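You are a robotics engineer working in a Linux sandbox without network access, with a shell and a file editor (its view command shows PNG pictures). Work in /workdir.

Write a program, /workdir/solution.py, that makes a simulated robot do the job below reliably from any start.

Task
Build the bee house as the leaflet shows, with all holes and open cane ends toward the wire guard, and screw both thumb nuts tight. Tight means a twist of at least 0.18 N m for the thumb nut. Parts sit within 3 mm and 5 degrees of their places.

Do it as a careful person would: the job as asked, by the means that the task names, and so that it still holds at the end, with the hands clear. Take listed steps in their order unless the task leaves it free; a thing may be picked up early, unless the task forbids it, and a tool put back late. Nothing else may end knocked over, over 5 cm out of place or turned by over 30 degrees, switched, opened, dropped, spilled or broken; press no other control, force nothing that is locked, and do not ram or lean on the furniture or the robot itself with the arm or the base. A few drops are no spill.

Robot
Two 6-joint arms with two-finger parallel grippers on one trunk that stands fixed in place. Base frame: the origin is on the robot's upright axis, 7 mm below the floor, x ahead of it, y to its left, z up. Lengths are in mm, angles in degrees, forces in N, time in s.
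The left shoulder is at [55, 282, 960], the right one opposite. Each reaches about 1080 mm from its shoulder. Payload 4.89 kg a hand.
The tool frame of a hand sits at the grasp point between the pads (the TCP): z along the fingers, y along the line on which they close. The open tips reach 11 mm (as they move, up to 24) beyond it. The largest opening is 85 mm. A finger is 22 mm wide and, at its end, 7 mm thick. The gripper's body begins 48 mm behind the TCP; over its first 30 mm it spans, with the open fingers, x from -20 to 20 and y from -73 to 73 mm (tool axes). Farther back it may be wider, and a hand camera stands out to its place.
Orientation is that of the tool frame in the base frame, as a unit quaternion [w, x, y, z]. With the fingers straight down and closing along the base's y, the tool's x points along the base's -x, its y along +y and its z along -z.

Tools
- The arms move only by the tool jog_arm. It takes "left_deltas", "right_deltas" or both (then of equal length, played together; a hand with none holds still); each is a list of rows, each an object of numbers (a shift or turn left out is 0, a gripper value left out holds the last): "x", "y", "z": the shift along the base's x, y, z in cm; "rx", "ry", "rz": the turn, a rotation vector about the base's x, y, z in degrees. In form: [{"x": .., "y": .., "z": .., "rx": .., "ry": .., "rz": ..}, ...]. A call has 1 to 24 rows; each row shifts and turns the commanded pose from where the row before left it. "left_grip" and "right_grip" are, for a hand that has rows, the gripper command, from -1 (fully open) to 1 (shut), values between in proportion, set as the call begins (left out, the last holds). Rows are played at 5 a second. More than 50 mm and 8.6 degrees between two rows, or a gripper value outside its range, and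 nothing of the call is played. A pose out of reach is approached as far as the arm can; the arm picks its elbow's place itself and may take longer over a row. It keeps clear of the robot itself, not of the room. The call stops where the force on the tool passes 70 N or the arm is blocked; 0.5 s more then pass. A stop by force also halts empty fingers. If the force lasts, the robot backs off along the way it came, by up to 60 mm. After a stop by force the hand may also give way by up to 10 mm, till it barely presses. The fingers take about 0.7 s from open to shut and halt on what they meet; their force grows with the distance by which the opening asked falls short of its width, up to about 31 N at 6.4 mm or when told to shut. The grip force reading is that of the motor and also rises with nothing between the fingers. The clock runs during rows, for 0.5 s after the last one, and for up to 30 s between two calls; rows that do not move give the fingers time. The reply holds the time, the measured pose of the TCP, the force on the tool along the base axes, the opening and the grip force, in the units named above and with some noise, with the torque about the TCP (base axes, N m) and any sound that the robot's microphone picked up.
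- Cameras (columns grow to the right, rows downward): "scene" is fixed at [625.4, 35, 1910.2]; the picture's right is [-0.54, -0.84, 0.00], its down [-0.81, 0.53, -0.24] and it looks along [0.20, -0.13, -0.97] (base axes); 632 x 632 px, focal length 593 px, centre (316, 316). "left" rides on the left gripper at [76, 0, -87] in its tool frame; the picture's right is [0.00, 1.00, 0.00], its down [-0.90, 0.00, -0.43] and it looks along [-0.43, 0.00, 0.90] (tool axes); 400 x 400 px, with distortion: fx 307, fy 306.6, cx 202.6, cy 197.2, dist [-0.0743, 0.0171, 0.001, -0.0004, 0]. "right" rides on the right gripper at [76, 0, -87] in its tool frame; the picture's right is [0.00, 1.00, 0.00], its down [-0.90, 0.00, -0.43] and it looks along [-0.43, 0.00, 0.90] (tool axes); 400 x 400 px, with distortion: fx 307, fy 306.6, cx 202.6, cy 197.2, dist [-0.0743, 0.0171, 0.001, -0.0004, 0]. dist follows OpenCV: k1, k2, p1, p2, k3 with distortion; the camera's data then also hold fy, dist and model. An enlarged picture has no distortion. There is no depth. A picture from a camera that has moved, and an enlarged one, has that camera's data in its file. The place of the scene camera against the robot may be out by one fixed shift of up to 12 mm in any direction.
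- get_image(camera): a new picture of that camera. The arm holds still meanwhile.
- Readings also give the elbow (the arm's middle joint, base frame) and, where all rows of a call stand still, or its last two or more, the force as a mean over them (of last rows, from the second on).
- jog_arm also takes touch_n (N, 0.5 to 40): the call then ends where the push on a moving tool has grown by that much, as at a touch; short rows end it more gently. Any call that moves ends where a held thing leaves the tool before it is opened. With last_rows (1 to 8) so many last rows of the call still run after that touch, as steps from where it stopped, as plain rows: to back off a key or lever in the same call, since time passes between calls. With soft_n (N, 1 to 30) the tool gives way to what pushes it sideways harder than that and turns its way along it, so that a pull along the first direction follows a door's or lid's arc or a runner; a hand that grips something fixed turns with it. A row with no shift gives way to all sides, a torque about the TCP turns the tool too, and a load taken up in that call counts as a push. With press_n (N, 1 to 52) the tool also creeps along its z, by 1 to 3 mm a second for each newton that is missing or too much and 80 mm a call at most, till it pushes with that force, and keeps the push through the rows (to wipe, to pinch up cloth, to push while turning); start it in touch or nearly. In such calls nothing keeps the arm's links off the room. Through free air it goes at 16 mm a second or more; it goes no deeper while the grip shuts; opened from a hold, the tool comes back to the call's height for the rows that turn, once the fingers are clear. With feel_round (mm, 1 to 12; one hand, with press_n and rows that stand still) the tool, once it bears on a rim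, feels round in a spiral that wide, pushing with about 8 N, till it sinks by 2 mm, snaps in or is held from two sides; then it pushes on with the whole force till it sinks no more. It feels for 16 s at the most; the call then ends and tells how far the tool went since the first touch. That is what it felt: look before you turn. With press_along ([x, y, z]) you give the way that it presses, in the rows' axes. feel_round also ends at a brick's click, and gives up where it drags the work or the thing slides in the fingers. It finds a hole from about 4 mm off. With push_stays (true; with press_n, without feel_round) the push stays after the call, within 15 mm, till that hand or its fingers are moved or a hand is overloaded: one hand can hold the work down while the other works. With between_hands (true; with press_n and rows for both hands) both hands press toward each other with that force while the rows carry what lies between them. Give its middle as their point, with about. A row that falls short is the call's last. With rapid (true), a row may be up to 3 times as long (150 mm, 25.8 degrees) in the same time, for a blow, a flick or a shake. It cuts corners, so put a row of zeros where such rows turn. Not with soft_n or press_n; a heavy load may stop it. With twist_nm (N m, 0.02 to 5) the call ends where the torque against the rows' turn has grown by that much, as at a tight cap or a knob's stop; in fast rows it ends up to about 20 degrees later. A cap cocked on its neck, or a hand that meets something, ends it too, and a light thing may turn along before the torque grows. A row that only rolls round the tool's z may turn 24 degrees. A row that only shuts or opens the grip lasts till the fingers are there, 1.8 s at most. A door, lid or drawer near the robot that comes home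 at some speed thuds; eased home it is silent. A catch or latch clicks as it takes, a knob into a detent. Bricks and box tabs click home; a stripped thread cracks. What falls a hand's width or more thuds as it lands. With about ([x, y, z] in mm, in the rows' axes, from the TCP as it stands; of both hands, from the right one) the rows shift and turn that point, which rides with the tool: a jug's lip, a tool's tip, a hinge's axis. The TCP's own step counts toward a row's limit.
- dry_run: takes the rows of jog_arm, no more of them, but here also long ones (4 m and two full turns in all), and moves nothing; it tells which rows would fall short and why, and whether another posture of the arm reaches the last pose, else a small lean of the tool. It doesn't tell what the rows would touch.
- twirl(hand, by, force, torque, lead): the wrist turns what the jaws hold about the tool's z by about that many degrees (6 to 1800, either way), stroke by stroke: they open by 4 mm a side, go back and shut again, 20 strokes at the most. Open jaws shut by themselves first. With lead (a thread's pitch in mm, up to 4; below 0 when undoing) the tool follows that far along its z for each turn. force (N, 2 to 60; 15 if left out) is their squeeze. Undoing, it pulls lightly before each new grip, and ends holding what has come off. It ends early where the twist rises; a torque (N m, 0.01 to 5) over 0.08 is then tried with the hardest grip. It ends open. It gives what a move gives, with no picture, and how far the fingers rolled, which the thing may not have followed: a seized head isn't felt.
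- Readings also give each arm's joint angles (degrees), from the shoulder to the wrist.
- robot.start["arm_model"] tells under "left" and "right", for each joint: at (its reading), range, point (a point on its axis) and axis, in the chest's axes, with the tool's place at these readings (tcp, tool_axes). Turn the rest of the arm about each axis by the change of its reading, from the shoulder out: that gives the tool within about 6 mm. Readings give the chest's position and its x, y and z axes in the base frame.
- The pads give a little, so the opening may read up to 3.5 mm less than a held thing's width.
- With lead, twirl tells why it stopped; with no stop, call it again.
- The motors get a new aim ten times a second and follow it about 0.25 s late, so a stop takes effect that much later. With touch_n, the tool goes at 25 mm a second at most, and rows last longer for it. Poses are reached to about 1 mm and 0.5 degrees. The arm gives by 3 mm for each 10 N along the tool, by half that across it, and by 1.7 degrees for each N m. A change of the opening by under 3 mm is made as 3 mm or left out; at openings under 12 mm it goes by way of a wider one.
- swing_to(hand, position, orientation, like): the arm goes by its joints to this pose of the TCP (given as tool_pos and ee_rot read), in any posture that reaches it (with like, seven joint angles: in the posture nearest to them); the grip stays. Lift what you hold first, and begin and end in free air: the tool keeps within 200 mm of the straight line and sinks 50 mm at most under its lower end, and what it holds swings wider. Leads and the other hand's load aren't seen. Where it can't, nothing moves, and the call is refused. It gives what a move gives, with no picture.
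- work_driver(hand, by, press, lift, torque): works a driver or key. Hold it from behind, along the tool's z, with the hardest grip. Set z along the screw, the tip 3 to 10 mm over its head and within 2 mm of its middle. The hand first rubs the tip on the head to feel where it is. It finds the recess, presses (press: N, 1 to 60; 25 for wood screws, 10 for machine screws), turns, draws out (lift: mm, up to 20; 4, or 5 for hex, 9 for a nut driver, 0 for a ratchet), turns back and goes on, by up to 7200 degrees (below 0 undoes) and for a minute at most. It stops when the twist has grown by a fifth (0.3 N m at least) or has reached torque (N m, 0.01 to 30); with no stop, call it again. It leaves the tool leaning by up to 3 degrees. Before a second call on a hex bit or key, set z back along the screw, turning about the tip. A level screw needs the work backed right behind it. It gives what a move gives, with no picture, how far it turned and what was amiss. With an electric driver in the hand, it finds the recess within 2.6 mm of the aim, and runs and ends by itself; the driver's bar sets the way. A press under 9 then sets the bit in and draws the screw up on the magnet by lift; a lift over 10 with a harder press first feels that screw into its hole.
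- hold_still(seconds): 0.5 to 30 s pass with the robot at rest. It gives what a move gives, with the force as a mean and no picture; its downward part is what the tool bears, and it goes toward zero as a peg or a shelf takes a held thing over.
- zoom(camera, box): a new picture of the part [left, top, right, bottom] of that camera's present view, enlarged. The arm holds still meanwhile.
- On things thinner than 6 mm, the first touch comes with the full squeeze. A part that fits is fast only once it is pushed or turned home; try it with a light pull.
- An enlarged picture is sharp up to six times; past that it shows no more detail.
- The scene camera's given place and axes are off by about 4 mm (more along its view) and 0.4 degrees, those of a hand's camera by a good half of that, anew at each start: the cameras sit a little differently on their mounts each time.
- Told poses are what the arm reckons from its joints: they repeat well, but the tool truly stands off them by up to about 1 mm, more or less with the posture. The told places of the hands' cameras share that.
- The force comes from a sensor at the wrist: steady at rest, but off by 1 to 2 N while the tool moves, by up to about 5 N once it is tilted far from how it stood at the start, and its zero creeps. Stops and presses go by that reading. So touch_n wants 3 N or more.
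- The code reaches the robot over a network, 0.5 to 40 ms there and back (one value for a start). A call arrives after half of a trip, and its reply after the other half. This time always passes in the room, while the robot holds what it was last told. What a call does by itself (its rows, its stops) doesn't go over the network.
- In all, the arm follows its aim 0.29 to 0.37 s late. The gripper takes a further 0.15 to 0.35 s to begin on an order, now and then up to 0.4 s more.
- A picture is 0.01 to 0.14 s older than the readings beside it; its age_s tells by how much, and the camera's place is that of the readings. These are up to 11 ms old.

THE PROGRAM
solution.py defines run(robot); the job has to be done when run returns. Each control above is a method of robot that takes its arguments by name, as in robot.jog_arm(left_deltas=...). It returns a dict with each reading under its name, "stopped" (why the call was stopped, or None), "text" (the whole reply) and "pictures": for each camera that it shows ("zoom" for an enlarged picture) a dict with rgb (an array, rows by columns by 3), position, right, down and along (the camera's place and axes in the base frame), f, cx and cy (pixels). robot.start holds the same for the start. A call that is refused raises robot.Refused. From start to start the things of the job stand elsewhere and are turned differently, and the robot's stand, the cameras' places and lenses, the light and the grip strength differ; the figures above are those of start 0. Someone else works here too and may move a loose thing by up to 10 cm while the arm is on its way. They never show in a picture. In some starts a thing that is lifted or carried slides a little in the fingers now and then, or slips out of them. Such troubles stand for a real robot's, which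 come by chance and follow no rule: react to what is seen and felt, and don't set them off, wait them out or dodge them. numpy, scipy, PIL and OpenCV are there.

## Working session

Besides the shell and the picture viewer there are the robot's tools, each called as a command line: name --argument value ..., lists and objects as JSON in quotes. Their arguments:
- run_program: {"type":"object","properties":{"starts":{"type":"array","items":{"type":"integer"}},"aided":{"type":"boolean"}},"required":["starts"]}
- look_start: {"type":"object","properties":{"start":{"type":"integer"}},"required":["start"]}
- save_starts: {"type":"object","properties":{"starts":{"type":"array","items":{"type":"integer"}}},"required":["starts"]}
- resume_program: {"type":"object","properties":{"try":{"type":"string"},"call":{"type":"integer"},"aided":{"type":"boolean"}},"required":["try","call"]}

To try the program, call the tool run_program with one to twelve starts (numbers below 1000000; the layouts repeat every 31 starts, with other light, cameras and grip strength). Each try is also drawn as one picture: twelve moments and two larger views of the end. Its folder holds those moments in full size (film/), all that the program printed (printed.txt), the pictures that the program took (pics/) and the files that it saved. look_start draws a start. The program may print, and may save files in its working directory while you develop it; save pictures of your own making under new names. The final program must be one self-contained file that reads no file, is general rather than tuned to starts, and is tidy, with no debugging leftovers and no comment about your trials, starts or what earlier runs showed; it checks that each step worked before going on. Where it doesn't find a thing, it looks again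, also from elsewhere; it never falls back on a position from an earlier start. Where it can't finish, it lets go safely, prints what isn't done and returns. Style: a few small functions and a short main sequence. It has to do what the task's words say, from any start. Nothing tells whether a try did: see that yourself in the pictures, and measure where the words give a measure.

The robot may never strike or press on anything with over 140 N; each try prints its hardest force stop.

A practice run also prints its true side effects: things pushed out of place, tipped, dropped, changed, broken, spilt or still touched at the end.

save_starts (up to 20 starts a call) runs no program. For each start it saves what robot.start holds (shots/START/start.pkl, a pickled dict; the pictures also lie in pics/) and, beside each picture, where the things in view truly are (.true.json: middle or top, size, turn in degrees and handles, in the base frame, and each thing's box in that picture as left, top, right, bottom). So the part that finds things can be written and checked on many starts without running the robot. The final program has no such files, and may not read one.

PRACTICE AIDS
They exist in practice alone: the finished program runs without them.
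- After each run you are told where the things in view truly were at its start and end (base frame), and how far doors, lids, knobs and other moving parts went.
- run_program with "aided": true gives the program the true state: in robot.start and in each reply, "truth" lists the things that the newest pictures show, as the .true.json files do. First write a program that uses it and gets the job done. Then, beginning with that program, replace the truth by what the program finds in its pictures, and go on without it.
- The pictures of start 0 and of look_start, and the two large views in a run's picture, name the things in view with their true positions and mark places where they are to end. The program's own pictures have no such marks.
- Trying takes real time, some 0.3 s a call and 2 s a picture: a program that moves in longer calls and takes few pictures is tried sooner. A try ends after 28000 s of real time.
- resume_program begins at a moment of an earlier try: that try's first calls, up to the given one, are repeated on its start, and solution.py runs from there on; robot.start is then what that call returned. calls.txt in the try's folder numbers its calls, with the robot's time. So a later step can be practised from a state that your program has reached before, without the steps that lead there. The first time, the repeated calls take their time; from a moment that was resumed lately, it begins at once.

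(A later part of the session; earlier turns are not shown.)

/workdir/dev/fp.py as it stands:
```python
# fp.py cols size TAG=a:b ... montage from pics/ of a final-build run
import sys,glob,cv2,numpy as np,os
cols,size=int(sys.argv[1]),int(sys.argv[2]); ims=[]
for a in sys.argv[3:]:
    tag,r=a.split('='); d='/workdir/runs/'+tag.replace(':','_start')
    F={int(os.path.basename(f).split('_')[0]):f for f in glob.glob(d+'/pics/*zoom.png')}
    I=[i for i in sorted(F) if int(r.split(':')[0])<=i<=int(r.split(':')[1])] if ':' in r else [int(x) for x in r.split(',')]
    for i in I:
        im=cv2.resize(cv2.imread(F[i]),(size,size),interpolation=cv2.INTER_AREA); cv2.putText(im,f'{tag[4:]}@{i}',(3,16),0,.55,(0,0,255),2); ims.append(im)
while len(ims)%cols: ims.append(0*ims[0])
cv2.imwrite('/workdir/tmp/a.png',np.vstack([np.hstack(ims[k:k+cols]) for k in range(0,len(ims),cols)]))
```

```bash
cd /workdir; cat src/70_skills.py
```

```text
# -------------------------------------------------------------------------------------- skills

AT_REST = np.array([3, 3, 0.5, 0.1, 0.1, 2])
WIDE = ("tray", "roof")  # once in the hand, these hide the house
FILLERS = ("block", "cane")
THREAD = 6.6  # how far over its seat a nut meets the thread
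TIGHT = 0.21  # N m, with room to spare over the 0.18 asked for
NUDGES = [(0, 0, 0), (0, 0, 0), (0, 1.1, 0), (0, -1.1, 0), (0, 0, 0.7), (0, 0, -0.7), (1.2, 0, 0), (-1.2, 0, 0),
          (0, 2.1, 0), (0, -2.1, 0)]  # x, y and turn by which a seat is felt for, one after the other


def recheck(views, part, firm, loose, poses, shifts):
    """Fit a part firmly where it should be, or loosely elsewhere if that is clearly better.  Returns the merit."""
    merit, T = refined(views, [part], part.T, firm, CLOSE)
    other = best_guess(views, [part], guesses(views, [part], poses, shifts, 2.5), loose, FINE) if merit < 0.85 else 0
    note('recheck', part.name, round(merit, 2), round(other, 2), step_between(np.eye(4), inv(T) @ part.T))
    if other < merit + 0.12:
        part.T = T
    return max(merit, other)


def confirm(views, things, least=FOUND):
    """Correct the pose of things at rest by the views.  A tray or cane must not fit better the other way round."""
    first, before = things[0], things[0].T
    if first.kind in ("tray", "cane"):
        least = max(least, *(refined(views, things, T, AT_REST)[0] for T in before @ first.doubles[1:]))
    merit, _ = refined(views, things, before, AT_REST)
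    note('confirm', first.name, round(merit, 2), step_between(before, first.T), round(least, 2))
    if merit < least:
        put(things, before)
        raise Trouble(f"the {first.name} is not where it was")


def reach_for(bench, thing, arm, grasp, T):
    """Look at the thing once more from just above the tool pose, then bring the fingers down beside it."""
    def has_room(width):
        return bench.room(arm, T, width, obstacles, far=1) >= 1 and access(bench, arm, T, width, obstacles) > 2

    G, obstacles = inv(thing.T) @ T, bench.obstacles(thing)
    grasp.cost += 1  # another attempt will sooner try another hold
    wider = [] if thing.kind in ("floor", "tray") else grasp.opening + np.array([10, 6, 3])
    bench.park(arm)
    bench.travel(arm, short_of(T, PICK_RISE), next(filter(has_room, wider), grasp.opening))
    confirm([bench.look(arm.camera, corners_of([thing]))], bench.lot(thing))
    arm.settle(short_of(thing.T @ G, 24))
    if arm.lower(24, way=(T - short_of(T, 1))[:3, 3]) > 2:
        raise Trouble(f"the fingers met something at the {thing.name}")


def pinch(arm, thing, grasp):
    arm.grip(0)
    note('gripped', arm.width, arm.force, arm.torque)
    if not -4 < arm.width - grasp.width < 2:
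        raise Trouble(f"the fingers missed the {thing.name}")


def pick(bench, part, arm, grasp, T):
    part.T = T @ inv(grasp.G)
    reach_for(bench, part, arm, grasp, T)
    pinch(arm, part, grasp)
    error = step_between(np.eye(4), inv(part.T @ grasp.G) @ arm.T) * [1, 0, 1, 0, 1, 0]  # the jaws centre the part
    arm.held, arm.grasp, part.holder, part.source = part, grasp.G @ moved(np.eye(4), error), None, part.T
    arm.rise(PICK_RISE)


def set_down(bench, arm, spot):
    bench.travel(arm, arm.drawn_in(shift(z=PICK_RISE) @ spot @ arm.grasp))
    arm.settle(shift(z=30) @ spot @ arm.grasp)
    arm.lower(33, 4)
    arm.let_go(arm.width + 14, PICK_RISE)


def slide(bench, thing, arm, step):
    """Slide a thing over the table with the fingers that are at it, and see where it ends."""
    path = line(thing.T, moved(thing.T, step), 6)
    arm.move([T @ inv(thing.T) @ arm.T for T in path])
    put(bench.lot(thing), path[-1])
    arm.let_go(0, PICK_RISE)
    locate(bench, thing)


def drag(bench, part):
    """Drag a part under the finger tips.  They go in small circles meanwhile, so that it turns with them."""
    if part.holder or part.kind == "panel" and abs(part.T[2, 1]) < 0.2:  # its holder would come along, or it would fall
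        raise Trouble(f"the {part.name} is out of reach")
    if part.kind == "panel":
        bench.edge = find_table_edge(bench)
    step, arm, grasp, T = dragging_way(bench, part)
    reach_for(bench, part, arm, grasp, T)
    count = 8 * int(1 + max(norm(step[:2]) / 60, abs(step[5]) / 12))
    radius = 8 * (step[5] != 0)
    path = [shift(*(radius * (UPRIGHT - turn(z=45 * k))[:2, 0])) @ moved(part.T, step * k / count)
            for k in range(1, count + 1)]
    G = inv(part.T) @ arm.aim
    arm.rub([T @ G for T in path])
    part.T = moved(part.T, step_between(part.T, arm.T @ inv(G)) * [1, 1, 0, 0, 0, 1])
    locate(bench, part)


def place_floor(bench, floor):
    """Choose the house's front, and slide the floor if some seat is out of reach otherwise."""
    step, pose, arm, grasp, T = floor_way(bench)
    floor.T = moved(pose, -step)
    if arm:
        reach_for(bench, floor, arm, grasp, T)
        pinch(arm, floor, grasp)
        slide(bench, floor, arm, step)


def bring_near(bench, part):
    """Move a part that no hand can take straight to its seat."""
    if all(seat_strain(arm, part, g, bench.floor.T) == np.inf for arm in bench.arms for g in seat_grasps(bench, part)):
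        raise Trouble(f"the place of the {part.name} is out of reach")
    for rest, *legs in relays(bench, part):
        if legs[0] and (relay := relay_way(bench, part, rest, legs)):
            arm, grasp, spot = relay
            pick(bench, part, arm, grasp, legs[0][arm, grasp][1])
            return set_down(bench, arm, spot)
    if part.kind == "roof":
        step, arm, hook, T = hook_way(bench, part)
        reach_for(bench, part, arm, hook, T)
        slide(bench, part, arm, step)
    else:
        drag(bench, part)


def hides_house(bench, part):
    return part.kind in WIDE and norm((part.middle - bench.floor.middle)[:2]) < 60


def fetch(bench, part):
    """Pick up the part in a hold with which it can be seated.  Returns the arm."""
    for _ in range(5):
        if way := direct_way(bench, part):
            like, arm, grasp, T = way
            like.T, part.T = part.T, like.T
            if part.kind in WIDE and not hides_house(bench, part):
                bench.park(arm)
                bench.travel(arm, shift(z=entry_height(part) + HOVER) @ seat_of(bench, part) @ grasp.G, 85)
                confirm([bench.look(arm.camera, corners_of(bench.house))], bench.house)
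            pick(bench, part, arm, grasp, T)
            return arm
        bring_near(bench, part)
    raise Trouble(f"the {part.name} stays out of reach")


def side_view(bench, part):
    """A free hand's view of the house and of a panel or cane, whose tilt the hand that brings it can hardly see."""
    def broadside(sight):
        x, y, _ = abs(sight @ part.T[:3, :3])
        return 9 * min(0.75, y) if part.kind == "panel" else 9 * min(0.75, x) - 4 * y

    view = bench.view_from_hand([part, *bench.house], [arm for arm in bench.arms if not arm.held], broadside, 15)
    bench.park()
    view.camera = copy(view.camera)
    fit(product([view], bench.house), [([view.camera], None, np.repeat([2, 0.1], 3))], COARSE)
    return view


def slips(arm):
    """The ways in which a part may have slipped between the pads: (firm spread, loose spread, poses, shifts)."""
    across, pad_plane = abs(arm.grasp[:3, 1]), np.array([unit(np.cross(arm.T[:3, 1], UP)), 0 * UP, UP])
    return (np.r_[0.15 + 0.4 * (1 - across), 0.3, 0.3, 0.3], np.r_[0.15 + 3 * (1 - across), 0.3 + 4 * across],
            [arm.T @ shift(z=15) @ turn(y=swing) @ shift(z=-15) @ inv(arm.grasp) for swing in range(-40, 41, 2)],
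            grid(np.linspace(-7.5, 7.5, 15), [0], range(-26, 9)) @ pad_plane)


def measure_in_hand(bench, arm):
    """See how the part sits in the fingers.  Returns the hand's view."""
    part, expected, merit = arm.held, arm.held.T, 0
    view = bench.look(arm.camera, corners_of([part]))
    if views := [] if part.kind == "panel" else [view]:
        merit = recheck(views, part, *slips(arm))
    if not views or part.kind == "cane" and norm(step_between(expected, part.T)) > 2:
        part.T = expected
        merit = recheck([*views, side_view(bench, part)], part, *slips(arm))
    arm.grasp = inv(part.T) @ arm.T
    if merit < FOUND:
        raise Trouble(f"the {part.name} does not sit right in the fingers")
    return view


def seat_of(bench, part):
    """Where the part belongs; a filler goes by its tray, and a nut by the roof."""
    if part.kind not in (*FILLERS, "nut"):
        return bench.floor.T @ part.seat
    base = [other for other in bench.parts[:bench.parts.index(part)] if other.kind in WIDE][-1]
    return base.T @ inv(base.seat) @ part.seat


def lower_in(bench, arm, seat):
    """Lower the held part straight onto its seat.  Returns whether it got there."""
    part = arm.held
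    entry, rest = entry_height(part) + 4, THREAD * (part.kind == "nut")
    arm.settle(shift(z=entry) @ seat @ arm.grasp)
    if arm.lower(entry - rest + 2, 7) > 4:
        return False
    if part.kind in FILLERS:  # an end that catches on something swings up in the fingers
        measure_in_hand(bench, arm)
        note('level?', round(np.degrees(part.T[2, 1]), 1))
        return abs(part.T[2, 1]) < 0.05
    return True


def tip_in(bench, arm, seat):
    """Dip one corner of the held panel into its slot and slide it to the end; let go, the rest follows."""
    def pose(side, height):
        return seat @ shift(side * (PANEL_END - 7), 0, height) @ turn(y=5 * side) @ shift(-side * PANEL_END) @ arm.grasp

    def ease(side):
        room = bench.room(arm, pose(side, 7), arm.width, bench.obstacles(*bench.house))
        inside = bench.room(arm, pose(side, 7), 13, bench.house, far=2)
        return min(room, 10 * inside, arm.spare_reach(pose(side, entry))) - side * arm.grasp[0, 3] / 50

    entry = entry_height(arm.held) + 6
    side = max(SIDES, key=ease)
    arm.move(line(arm.aim, pose(side, entry), 20))
    if arm.lower(entry - 18, 7) > 2:
        return False
    arm.settle(pose(side, 18))
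    unloaded = arm.torque
    arm.lower(11, 7)
    note('dipped', side, arm.torque - unloaded)
    if norm(arm.torque - unloaded) > 0.13:
        return False
    arm.jog(line(arm.aim, shift(*10.5 * side * seat[:3, 0]) @ arm.aim, 2))
    note('slid', arm.torque - unloaded, arm.force)
    return True


def insert(bench, arm):
    """Bring the held part over its seat and put it in by feel."""
    part = arm.held
    over = shift(z=entry_height(part) + HOVER + 15)
    bench.travel(arm, arm.drawn_in(over @ seat_of(bench, part) @ arm.grasp))
    for x, y, yaw in NUDGES:
        view = measure_in_hand(bench, arm)
        if part.kind not in WIDE:
            least = FOUND / 2 if part.kind == "panel" else FOUND  # a panel leaves little of the house to be seen
            confirm([view, bench.look(arm.camera, corners_of(bench.house))], bench.house, least)
        seat = seat_of(bench, part) @ shift(x, y) @ turn(z=yaw)
        T = shift(z=PANEL_DROP * (part.kind == "panel")) @ seat @ arm.grasp
        if (arm.spare_reach(shift(z=entry_height(part)) @ T) < -5
                or bench.room(arm, T, arm.width, bench.obstacles(), far=0.1) < -1.5):
            raise Trouble(f"the {part.name} has shifted too far in the fingers")
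        if (tip_in if part.kind == "panel" else lower_in)(bench, arm, seat):
            return
        note('BLOCKED', part.name, x, y, yaw, step_between(seat_of(bench, part), part.T))
        arm.rise((over @ seat @ arm.grasp)[2, 3] - arm.T[2, 3])
    raise Trouble(f"the {part.name} does not go into its place")


def feel_top(arm, panel):
    """Take the height of the panel under the hand by touching it with shut fingers."""
    def tips():
        return corners_of(arm.bodies()[:1])[:, 2].min()

    arm.grip(0)
    arm.lower(tips() - panel.T[2, 3] - PANEL_TOP + 5)
    panel.T = shift(z=tips() - PANEL_TOP - panel.T[2, 3]) @ panel.T
    arm.rise(PICK_RISE)


def look_at_seat(bench, arm, part):
    """See how the part under the hand has come to rest; a filler might be shifted, tilted or the wrong way round."""
    views = [bench.look(arm.camera, corners_of(things)) for things in ([part], bench.house)]
    if part.kind != "roof":
        refined(views, bench.house + [part], bench.floor.T, AT_REST)
    if part.kind not in FILLERS:
        refined(views, [part], part.T, AT_REST / 6, CLOSE)
        return
    views = [views[0], side_view(bench, part)] if part.kind == "cane" else views[:1]
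    poses = [part.T @ shift(z=0.8 * abs(tilt)) @ turn(x=tilt) @ way for tilt in (-5.4, 0, 5.4) for way in part.doubles]
    if recheck(views, part, AT_REST / 6, AT_REST, poses, np.outer(np.arange(-9, 10), part.T[:3, 1])) < FOUND:
        raise Trouble(f"the {part.name} is not seen in its place")


def is_seated(bench, part):
    error = min((step_between(part.seat, inv(bench.floor.T) @ T) for T in part.T @ part.twins), key=norm)
    if part.kind == "nut":
        error = np.r_[error[:2] / 2, error[2] - np.clip(error[2], 0, THREAD), error[3:5] / 2, 0]
    note('seated?', part.name, error)
    return norm(error[:3]) < (3.8 if part.kind == "panel" else 2.5) and norm(error[3:]) < 3.5


def install(bench, part):
    """Put a part in its place, unless it is there already."""
    if not is_seated(bench, part):
        arm = fetch(bench, part)
        insert(bench, arm)
        arm.let_go(max(13, arm.width + 5), max(PICK_RISE, entry_height(part) * (part.kind == "tray")))
        part.T = shift(z=THREAD * (part.kind == "nut")) @ seat_of(bench, part)
        if part.kind == "panel":
            feel_top(arm, part)
        else:
            look_at_seat(bench, arm, part)
        if not is_seated(bench, part):
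            raise Trouble(f"the {part.name} does not sit right")
    part.holder = bench.floor


def stroke(arm, nut, grasp):
    """Turn the nut by one swing of the hand, and follow it down.  Returns whether it stood against the full twist."""
    def twist():
        return (arm.torque + np.cross(arm.T[:3, 3] - nut.T[:3, 3], arm.force) / 1000)[2]

    def swing():
        return bearing((inv(nut.T) @ arm.aim @ inv(grasp.G))[:3, 0])

    def arc(end):
        return [nut.T @ turn(z=yaw) @ grasp.G for yaw in np.linspace(swing(), end, 2 + int(abs(end - swing()) / 6))[1:]]

    arm.move(arc(NUT_STROKE / 2))
    pinch(arm, nut, grasp)
    if stopped := arm.jog(arc(-NUT_STROKE / 2), twist_nm=TIGHT + 0.05):
        note('stopped', round(swing()), round(twist(), 2))
        arm.jog(arc(max(swing() - 16, -NUT_STROKE / 2)))  # a stop lets the hand spring back
    loaded, load = twist(), arm.force
    arm.grip(grasp.width + 10)
    note('stroke', round(swing()), round(loaded - twist(), 2), load - arm.force, nut.T[:3, 3])
    nut.T = shift(*0.05 * (load - arm.force)[:2], (swing() - NUT_STROKE / 2) / 360) @ nut.T
    return loaded - twist() > (0.4 * TIGHT if stopped else TIGHT)


def tighten(bench, nut):
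    """Screw a nut down its rod till it has stood against the full twist three times."""
    if norm(step_between(seat_of(bench, nut), nut.T)[:3]) > 15:  # it has come off
        install(bench, nut)
    arm, grasp = turning_way(bench, nut)
    nut.T, nut.holder = shift(*nut.T[:3, 3]) @ turn(z=bearing(bench.floor.T[:3, 0])), bench.floor
    reach_for(bench, nut, arm, grasp, nut.T @ grasp.G)
    tight = 0
    for _ in range(50):
        stood = stroke(arm, nut, grasp)
        gap = nut.T[2, 3] - seat_of(bench, nut)[2, 3]
        nut.T = shift(z=max(0, -gap)) @ nut.T
        tight += stood and gap < 1.5
        if tight == 3:
            return arm.rise(PICK_RISE)
    raise Trouble("the thumb nut does not get tight")
```

```bash
cd /workdir; cat src/80_main.py; cat src/60_plan.py
```

```text
# ------------------------------------------------------------------------------------- the job

def empty_hands(bench):
    """Put down what a hand holds, and lift the hands off whatever they are at."""
    for arm in bench.arms:
        if arm.held:
            relay = relay_way(bench, arm.held, rest_of(arm.held), [{(arm, Grasp(arm.grasp, arm.width)): (0, arm.T)}])
            set_down(bench, arm, relay[2] if relay else arm.held.source)
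        elif not arm.at_home:
            with suppress(Trouble):  # at the end of its reach, the arm may not get all the way
                arm.let_go(0, PICK_RISE)


def recover(bench, thing):
    """Free the hands and find out anew where the house, the thing's holder and the thing are."""
    empty_hands(bench)
    site, doubted, thing.holder = bench.floor.middle, [bench.floor, thing.holder or bench.floor, thing], None
    if thing.kind in LARGE and bench.off_table(thing) > 20:  # it may have come down on the house
        doubted.reverse()
    for other in dict.fromkeys(doubted):
        if other is thing or not hides_house(bench, thing):
            locate(bench, other)
    if thing is bench.parts[0] and norm(bench.floor.middle - site) > 10 and not is_seated(bench, thing):
        place_floor(bench, bench.floor)


def persist(bench, step, thing):
    """Do a step, and start it over where it goes wrong."""
    for attempt in range(6):
        try:
            if attempt:
                recover(bench, thing)
            return step(bench, thing)
        except Trouble as trouble:
            print(f"At the {thing.name}: {trouble}.")
            note('TROUBLE', thing.name, trouble, thing.middle)
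    raise Trouble(f"every attempt at the {thing.name} failed")


def give_up(bench, reason, steps):
    """Tell what is left undone, and let go safely."""
    print(f"Stopping, as {reason}. Not done:", ", ".join(f"{step.__name__} {thing.name}" for step, thing in steps))
    with suppress(Exception):
        empty_hands(bench)
        bench.park()


def run(robot):
    bench = Bench(robot)
    nuts = 2 * bench.of_kind("nut")  # twice round, as tightening one may ease the other
    steps = [(place_floor, bench.floor), *product([install], bench.parts), *product([tighten], nuts)]
    try:
        survey(bench)
        while steps:
            persist(bench, *steps[0])
            steps.pop(0)
        bench.park()
        print("The bee house is built and both thumb nuts are tight.")
    except Exception as trouble:
        give_up(bench, trouble, steps)


# ------------------------------------------------------------------------------------ planning

PICK_RISE, HOVER = 45.0, 14.0  # how far a part is lifted from its rest, and held over the house
PANEL_DROP = 15.0  # how far over its seat a panel is let go, as the fingers have no room lower down
OVERHANG = 31.0  # how far a flat panel has to stand over the table's edge to be gripped
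NUT_STROKE, EASY_REACH, RELAY_COST = 72.0, 720.0, 10.0


class Grasp:
    """A tool pose G in a part's frame, the part's width there and how awkward the hold is."""

    def __init__(self, G, width, cost=0.0):
        self.G, self.width, self.opening, self.cost = G, width, width + 4, cost


def grasp_at(tips, facing, lean, width, cost):
    """The grasp with the fingers' lowest corners beside tips, leaning about the line they close on."""
    corner = 11 * np.sin(np.radians(lean))
    G = shift(*tips) @ turn(z=facing) @ DOWN @ shift(corner, 0, -abs(corner)) @ turn(y=lean) @ shift(z=-tip_of(width))
    return Grasp(G, width, cost + (lean / 25) ** 2)


def pinches(part):
    """Where the finger tips may go: (place, bearing of the pads' faces, width, cost)."""
    top = part.shape.high[2]
    if part.kind == "tray":
        return [((s * ROD_X, y, max(10, top - 22)), 90, 22, abs(y) / 30) for s in SIDES for y in range(-36, 37, 12)]
    if part.kind == "block":
        return [((0, y, 11), 90, 52, abs(y) / 25) for y in range(-30, 31, 10)]
    if part.kind == "cane":
        return [((0, y, -0.75 * top), 90, 2 * top, abs(y) / 25) for y in range(-27, 28, 9)]
    if part.kind == "panel":
        return [((x, 0, top - 18), 0, 9, abs(x) / 20) for x in range(-50, 51, 25)]
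    if part.kind == "roof":
        return [((x, 0, 29.5), 0, 30, (x / 22) ** 2) for x in range(-45, 46, 15)]
    if part.kind == "nut":
        return [((0, 0, 3.5), facing, 27.7, 0) for facing in range(0, 180, 15)]
    return [((x, s * 69.2, FLOOR_TOP - 6), 0, 11.6, abs(x) / 80) for s in SIDES for x in range(-70, 71, 35)]


def tipping_grasps(part, rest, other):
    """Slanting grasps in which a quarter turn of the hand takes a small part from one rest to the other."""
    half, downs = (part.shape.high - part.shape.low) / 2, -rest[2, :3] - other[2, :3]
    closing = np.cross(rest[2, :3], other[2, :3])
    tips, width = part.shape.middle + downs * np.minimum(30 - half, half - 9), 2 * half @ abs(closing)
    return [Grasp(pointing(tips, tips + downs, side * closing) @ turn(y=lean) @ shift(z=-tip_of(width)), width, 4)
            for side in SIDES for lean in (-10, 0, 10) if 1 < width < 70]


@lru_cache(None)
def grasps_of(part):
    grasps = [grasp_at(tips, facing + flip, lean, width, cost)
              for (tips, facing, width, cost), flip, lean in product(pinches(part), (0, 180), range(-48, 49, 12))]
    if part.kind == "floor":  # one finger goes into a slot
        return grasps
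    itself = body(part.shape, np.eye(4))
    return [g for g in grasps if gap_between(body(hand_shape(round(g.opening)), g.G), itself, 1) >= 1]


def entry_height(part):
    """How far above its seat a part is clear of what it has to go over or between."""
    if part.kind in ("tray", "roof", "nut"):
        return ROD_TOP - part.seat[2, 3]
    return {"block": 36, "cane": 24, "panel": 112}[part.kind]


@lru_cache(None)
def seat_grasps(bench, part):
    """The grasps that leave the fingers room in the house, each with its cost there."""
    house = [body(other.shape, other.seat) for other in bench.parts[:bench.parts.index(part)]]
    rods, seat, costs = body(bench.floor.shape, np.eye(4)), shift(z=PANEL_DROP * (part.kind == "panel")) @ part.seat, {}
    for grasp in grasps_of(part):
        hand = body(hand_shape(round(grasp.opening)), seat @ grasp.G)
        to_rods = gap_between(rods, hand, 8)
        if to_rods > 3 and clearance([hand], house, 0.2) >= 0.2:
            costs[grasp] = (8 - to_rods) / 3
    return costs


def cheapest(costs):
    """The indices of the finite costs, from the lowest up."""
    return np.argsort(costs)[:np.isfinite(costs).sum()]


def strain(arm, poses, rise):
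    """The cost of taking tool poses and rising from them; infinite where the arm can't."""
    spare = np.minimum(arm.spare_reach(poses), arm.spare_reach(shift(z=rise) @ poses))
    return np.where(spare > 0, 12 / (6 + abs(spare)) + (arm.spin_of(poses) / 160) ** 2, np.inf)


def seat_strain(arm, part, grasp, floors):
    """The cost of seating a part with a grasp, for poses of the floor."""
    return strain(arm, floors @ (part.seat @ grasp.G), entry_height(part) + HOVER)


def turning_strain(arm, nut, grasp, floors):
    """The cost of screwing a nut down with a grasp, for poses of the floor."""
    swung = [Grasp(turn(z=s * NUT_STROKE / 2) @ grasp.G, grasp.width) for s in (-1, 0, 1)]
    return np.max([seat_strain(arm, nut, g, floors) for g in swung], axis=0)


def access(bench, arm, T, width, obstacles):
    """How much room the hand has on its way from free air to a tool pose, up to 5 mm."""
    if is_askew(T) and not bench.route(arm, arm.home, short_of(T, PICK_RISE), width, obstacles):
        return 0.0
    gaps = np.arange(1, 3 if is_askew(T) else 9) * PICK_RISE / 2
    return min(bench.room(arm, arm.drawn_in(short_of(T, gap)), width, obstacles, far=5) for gap in gaps)


def holds(bench, thing, grasps):
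    """The ways to take hold of a thing where it rests, as {(arm, grasp): (cost, tool pose)}."""
    obstacles, found = bench.obstacles(thing), {}
    poses = thing.T @ np.array(thing.twins) @ np.reshape([grasp.G for grasp in grasps], (-1, 1, 4, 4))
    for arm in bench.arms:
        for grasp, options, costs in zip(grasps, poses, strain(arm, poses, PICK_RISE)):
            for k in cheapest(costs):
                T = options[k]
                room = bench.room(arm, T, grasp.opening, obstacles, far=1.2)
                if room > 0.2 and (way_in := access(bench, arm, T, grasp.opening, obstacles)) > 0.2:
                    found[arm, grasp] = costs[k] + grasp.cost + 3 * (1.2 - room) + 0.6 * (5 - way_in), T
                    break
    return found


def direct_way(bench, part):
    """The best way to take the part or its like straight to its seat: (like, arm, grasp, tool pose)."""
    ways, in_house = [], seat_grasps(bench, part)
    for like in bench.parts[bench.parts.index(part):]:
        if like is part or like.name == part.name and like.holder is part.holder is bench.rack:
            ways += [(cost + in_house[grasp] + seat_strain(arm, part, grasp, bench.floor.T), like, arm, grasp, T)
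                     for (arm, grasp), (cost, T) in holds(bench, like, in_house).items()]
    for cost, like, arm, grasp, T in sorted(ways, key=lambda way: way[0]):
        seated = bench.floor.T @ part.seat @ grasp.G
        ends = shift(z=PICK_RISE) @ T, shift(z=entry_height(part) + HOVER) @ seated
        if (cost < np.inf and bench.room(arm, seated, grasp.opening, bench.obstacles(like, *bench.house), far=8) >= 8
                and clearance(arm.bodies(seated)[1:], bench.house, 1) >= 1
                and bench.route(arm, *ends, grasp.width, bench.obstacles(like), (part, grasp.G))):
            note('direct', part.name, arm.name, round(cost, 1), step_between(DOWN, grasp.G))
            return like, arm, grasp, T
    return None


def free_spots(bench, thing, poses, margin):
    """Those poses at which the thing is on the table and clear of everything else."""
    obstacles = bench.obstacles(*bench.lot(thing))
    return np.array([bench.area.distance(placed(T, thing.shape.corners) * [1, 1, 0]).max() < 0.1
                     and clearance([body(thing.shape, T)], obstacles, margin) >= margin for T in poses], bool)


def relay_way(bench, part, rest, legs):
    """Where the part can be put down at rest by a hold of the first leg, and taken by one of the second.

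    A leg is {(arm, grasp): (cost, tool pose)}.  Returns (arm, grasp, spot), or None."""
    places, obstacles = grid(np.arange(500, 1100, 30), np.arange(-720, 721, 30), [bench.table]), bench.obstacles(part)
    poses = [shift(*place) @ turn(z=47 * k + yaw) for k, place in enumerate(places) for yaw in (0, 90, 180, 270)]
    poses += [shift(*part.middle[:2], bench.table) @ shift(*offset) @ turn(z=bearing(part.T[:3, 0]) + 180)
              for offset in grid((-15, 0, 15), (-15, 0, 15))]
    poses = (poses @ rest)[free_spots(bench, part, poses @ rest, 12)]
    costs = [np.reshape([cost + strain(arm, poses @ grasp.G, PICK_RISE) for (arm, grasp), (cost, *_) in leg.items()],
                        (len(leg), len(poses))) for leg in legs]
    totals = sum(leg.min(0, initial=np.inf) for leg in costs)
    for k in cheapest(totals):
        chosen = [list(leg)[leg_costs[:, k].argmin()] for leg, leg_costs in zip(legs, costs)]
        over = shift(z=14) @ poses[k]
        if all(bench.room(arm, over @ grasp.G, grasp.opening, obstacles, far=10) >= 10 for arm, grasp in chosen):
            arm, grasp = chosen[0]
            ends = shift(z=PICK_RISE) @ [legs[0][arm, grasp][1], poses[k] @ grasp.G]
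            if bench.route(arm, *ends, grasp.width, obstacles, (part, grasp.G)):
                note('relay', part.name, [arm.name for arm, _ in chosen], round(totals[k], 1), step_between(np.eye(4), poses[k]))
                return arm, grasp, poses[k]
    return None


def rest_of(part):
    """The rest that is nearest to how the part lies now."""
    return min(part.rests, key=lambda rest: norm((part.T @ part.twins - rest)[:, 2, :3], axis=1).min())


def relays(bench, part):
    """The relays that bring a part nearer to being seated, the most useful first: (rest, first holds, next holds)."""
    upright, lying = part.rests[0], rest_of(part)
    seating = {(arm, grasp): [grasp.cost + cost + seat_strain(arm, part, grasp, bench.floor.T)]
               for arm in bench.arms for grasp, cost in seat_grasps(bench, part).items()}
    yield upright, holds(bench, part, grasps_of(part) + tipping_grasps(part, lying, upright)), seating
    for rest in part.rests[1:]:
        if (first := tipping_grasps(part, lying, rest)) and (second := tipping_grasps(part, rest, upright)):
            yield rest, holds(bench, part, first), {hold: [0] for hold in product(bench.arms, second)}


def building_costs(bench, floors):
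    """For poses of the floor, what it costs to bring all the parts there."""
    total = 0
    for part in bench.parts:
        pickups = holds(bench, part, seat_grasps(bench, part))
        effort = turning_strain if part.kind == "nut" else seat_strain
        total += np.min([cost + pickups.get((arm, g), [RELAY_COST + g.cost])[0] + effort(arm, part, g, floors)
                         for arm in bench.arms for g, cost in seat_grasps(bench, part).items()], axis=0)
    return total


def level_steps(xs, ys, yaws):
    return np.array([(x, y, 0, 0, 0, yaw) for x, y, yaw in product(xs, ys, yaws)], float)


def sliding_way(bench, thing, steps, costs, ways):
    """The cheapest of the steps by which one of the holds can slide the thing: (index, arm, grasp)."""
    others = bench.obstacles(*bench.lot(thing))
    least = min(5, clearance([thing], others, 7) - 2)
    for k in cheapest(costs):
        path = [moved(thing.T, part * steps[k]) for part in np.linspace(1, 0.1, 10)]
        if not steps[k].any():
            return k, None, None
        if all(clearance([body(thing.shape, T)], others, 5) >= least for T in path):
            ends = {hold: path @ (inv(thing.T) @ T) for hold, (_, T) in ways.items()}
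            totals = {hold: ways[hold][0] + strain(hold[0], end, PICK_RISE).max() for hold, end in ends.items()}
            for arm, grasp in sorted(totals, key=totals.get):
                poses = ends[arm, grasp]
                if (totals[arm, grasp] < np.inf and abs(np.diff(arm.spin_of(poses))).max() < 90
                        and all(bench.room(arm, T, grasp.opening, others, far=2) >= 2 for T in poses)):
                    return k, arm, grasp
    raise Trouble(f"there is no way to bring the {thing.name} within reach")


def floor_way(bench):
    """Where the floor is best built on, even if it creeps a little meanwhile.

    Returns (its step, its pose with the front chosen, arm, grasp, tool pose)."""
    floor, ways = bench.floor, holds(bench, bench.floor, grasps_of(bench.floor))
    steps = level_steps(range(-88, 12, 11), range(-88, 89, 22), np.arange(-84, 85, 12).repeat(2))
    poses = np.array([moved(floor.T, step) @ turn(z=180 * k) for k, step in enumerate(steps)])
    usable = free_spots(bench, floor, poses, 5) | ~steps.any(1)
    steps, poses = steps[usable], poses[usable]
    size = np.maximum(norm(steps[:, :2], axis=1) / 45, abs(steps[:, 5]) / 25)
    crept = np.array([shift(5, y) @ poses @ turn(z=yaw) for y, yaw in product((-4, 4), (-2.5, 2.5))])
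    costs = building_costs(bench, crept).max(0) + 3 * size + 12 * (size > 0) + 40 * (size > 1)
    k, arm, grasp = sliding_way(bench, floor, steps, costs, ways)
    note('floor', steps[k], costs[k])
    return steps[k], poses[k], arm, grasp, arm and ways[arm, grasp][1]


def hook_way(bench, roof):
    """How open fingers behind its ridge can pull the roof within reach: (its step, arm, grasp, tool pose)."""
    arm = min(bench.arms, key=lambda arm: norm(roof.middle - arm.shoulder))
    far = np.sign((roof.middle - arm.shoulder) @ roof.T[:3, 1])
    hooks = [grasp_at((0, 34 * far, 29), facing, lean, 60, 0) for facing in (90, 270) for lean in range(-42, 43, 6)]
    ways = {(arm, hook): (hook.cost + strain(arm, roof.T @ hook.G, PICK_RISE), roof.T @ hook.G) for hook in hooks
            if bench.room(arm, roof.T @ hook.G, hook.opening, bench.obstacles(), far=0.5) >= 0.5}
    pulls = np.arange(10, 200, 5.0)
    steps = np.outer(pulls, np.r_[-far * roof.T[:3, 1], 0, 0, 0])
    poses = np.array([moved(roof.T, step) for step in steps])
    costs = np.min([g.cost + strain(arm, poses @ g.G, PICK_RISE) for g in grasps_of(roof)], axis=0) + pulls / 50
    on_table = bench.area.distance(poses[:, :3, 3] * [1, 1, 0]) < 0.1
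    k, arm, hook = sliding_way(bench, roof, steps, np.where(on_table, costs, np.inf), ways)
    note('hook', pulls[k], costs[k], step_between(DOWN, hook.G))
    return steps[k], arm, hook, ways[arm, hook][1]


def press_grasps(part):
    """Holds in which the finger tips bear on top of a part, however it lies."""
    column = part.middle + np.outer(range(-20, 50), UP)
    within = column[part.shape.distance(placed(inv(part.T), column)) < 1]
    top = max(within, key=lambda point: point[2], default=part.middle)
    width = {"panel": 70, "tray": 36}.get(part.kind, 1)
    grasps = [grasp_at(top, facing, lean, width, 0) for facing in range(0, 360, 30) for lean in range(-45, 61, 15)]
    return [Grasp(inv(part.T) @ g.G, width - 4, g.cost) for g in grasps
            if gap_between(body(hand_shape(width), shift(z=4) @ g.G), part, 1) >= 1]


def overhangs(bench, panel):
    """The steps that leave the top of a flat panel over the table's edge where a hand can take it, and their costs."""
    steps, costs, others = [], [], bench.obstacles(panel)
    hands = [(arm, grasp) for arm in bench.arms for grasp in grasps_of(panel) if grasp.cost < 2.5]
    for y in range(-500, 501, 25):
        T = bench.edge @ shift(PANEL_TOP - OVERHANG, y, bench.table) @ turn(z=-90) @ panel.rests[1]
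        easy = sum(strain(arm, T @ grasp.G, PICK_RISE) < np.inf and bench.room(arm, T @ grasp.G, 40, others, far=8) >= 8
                   for arm, grasp in hands)
        if easy and clearance([body(panel.shape, T)], others, 15) >= 15:
            found = [step_between(panel.T, T @ twin) * [1, 1, 0, 0, 0, 1]
                     for twin in panel.twins if (panel.T @ twin)[2, 1] > 0]
            steps, costs = steps + found, costs + [20 / easy] * len(found)
    return np.reshape(steps, (-1, 6)), np.array(costs)


def dragging_way(bench, part):
    """How fingers that bear on a part can drag it to a better place: (its step, arm, grasp, tool pose)."""
    def size(steps):
        return norm(steps * [1, 1, 0, 0, 0, 2], axis=-1) / 100

    yaws = range(-150, 151, 30) if part.kind == "panel" else [0]
    steps = level_steps(range(-300, 151, 30), range(-360, 361, 30), yaws)
    steps = steps[free_spots(bench, part, [moved(part.T, step) for step in steps], 15) & (size(steps) > 0.4)]
    if part.kind == "panel":
        goals, costs = overhangs(bench, part)
        left = steps[:, None] - goals
        left[..., 5] = wrapped(left[..., 5])
        steps, costs = np.r_[goals, steps], np.r_[costs, (5 + costs + 3 * size(left)).min(1, initial=np.inf)]
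    else:
        spans = [norm((part.middle - arm.shoulder + steps[:, :3])[:, :2], axis=1) for arm in bench.arms]
        costs = abs(np.array(spans) - EASY_REACH).min(0) / 30
    ways = holds(bench, part, press_grasps(part))
    k, arm, grasp = sliding_way(bench, part, steps, costs + size(steps), ways)
    note('drag', part.name, arm.name, steps[k], costs[k])
    return steps[k], arm, grasp, ways[arm, grasp][1]


def turning_way(bench, nut):
    """The best hold for screwing a nut down: (arm, grasp)."""
    costs = {(arm, grasp): grasp.cost + turning_strain(arm, nut, grasp, bench.floor.T)
             for arm in bench.arms for grasp in seat_grasps(bench, nut)}
    for arm, grasp in sorted(costs, key=costs.get):
        poses = bench.floor.T @ nut.seat @ [turn(z=s * NUT_STROKE) for s in np.linspace(-0.5, 0.5, 7)] @ grasp.G
        if all(arm.spare_reach(T) > 0 and bench.room(arm, T, 40, bench.obstacles(nut), far=1) >= 1 for T in poses):
            note('turning', arm.name, costs[arm, grasp], step_between(DOWN, grasp.G))
            return arm, grasp
    raise Trouble("the thumb nut is out of reach")
```

```bash
cd /workdir; python dev/fp.py 6 320 048:288=84:190
```

```text
(no output)
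```

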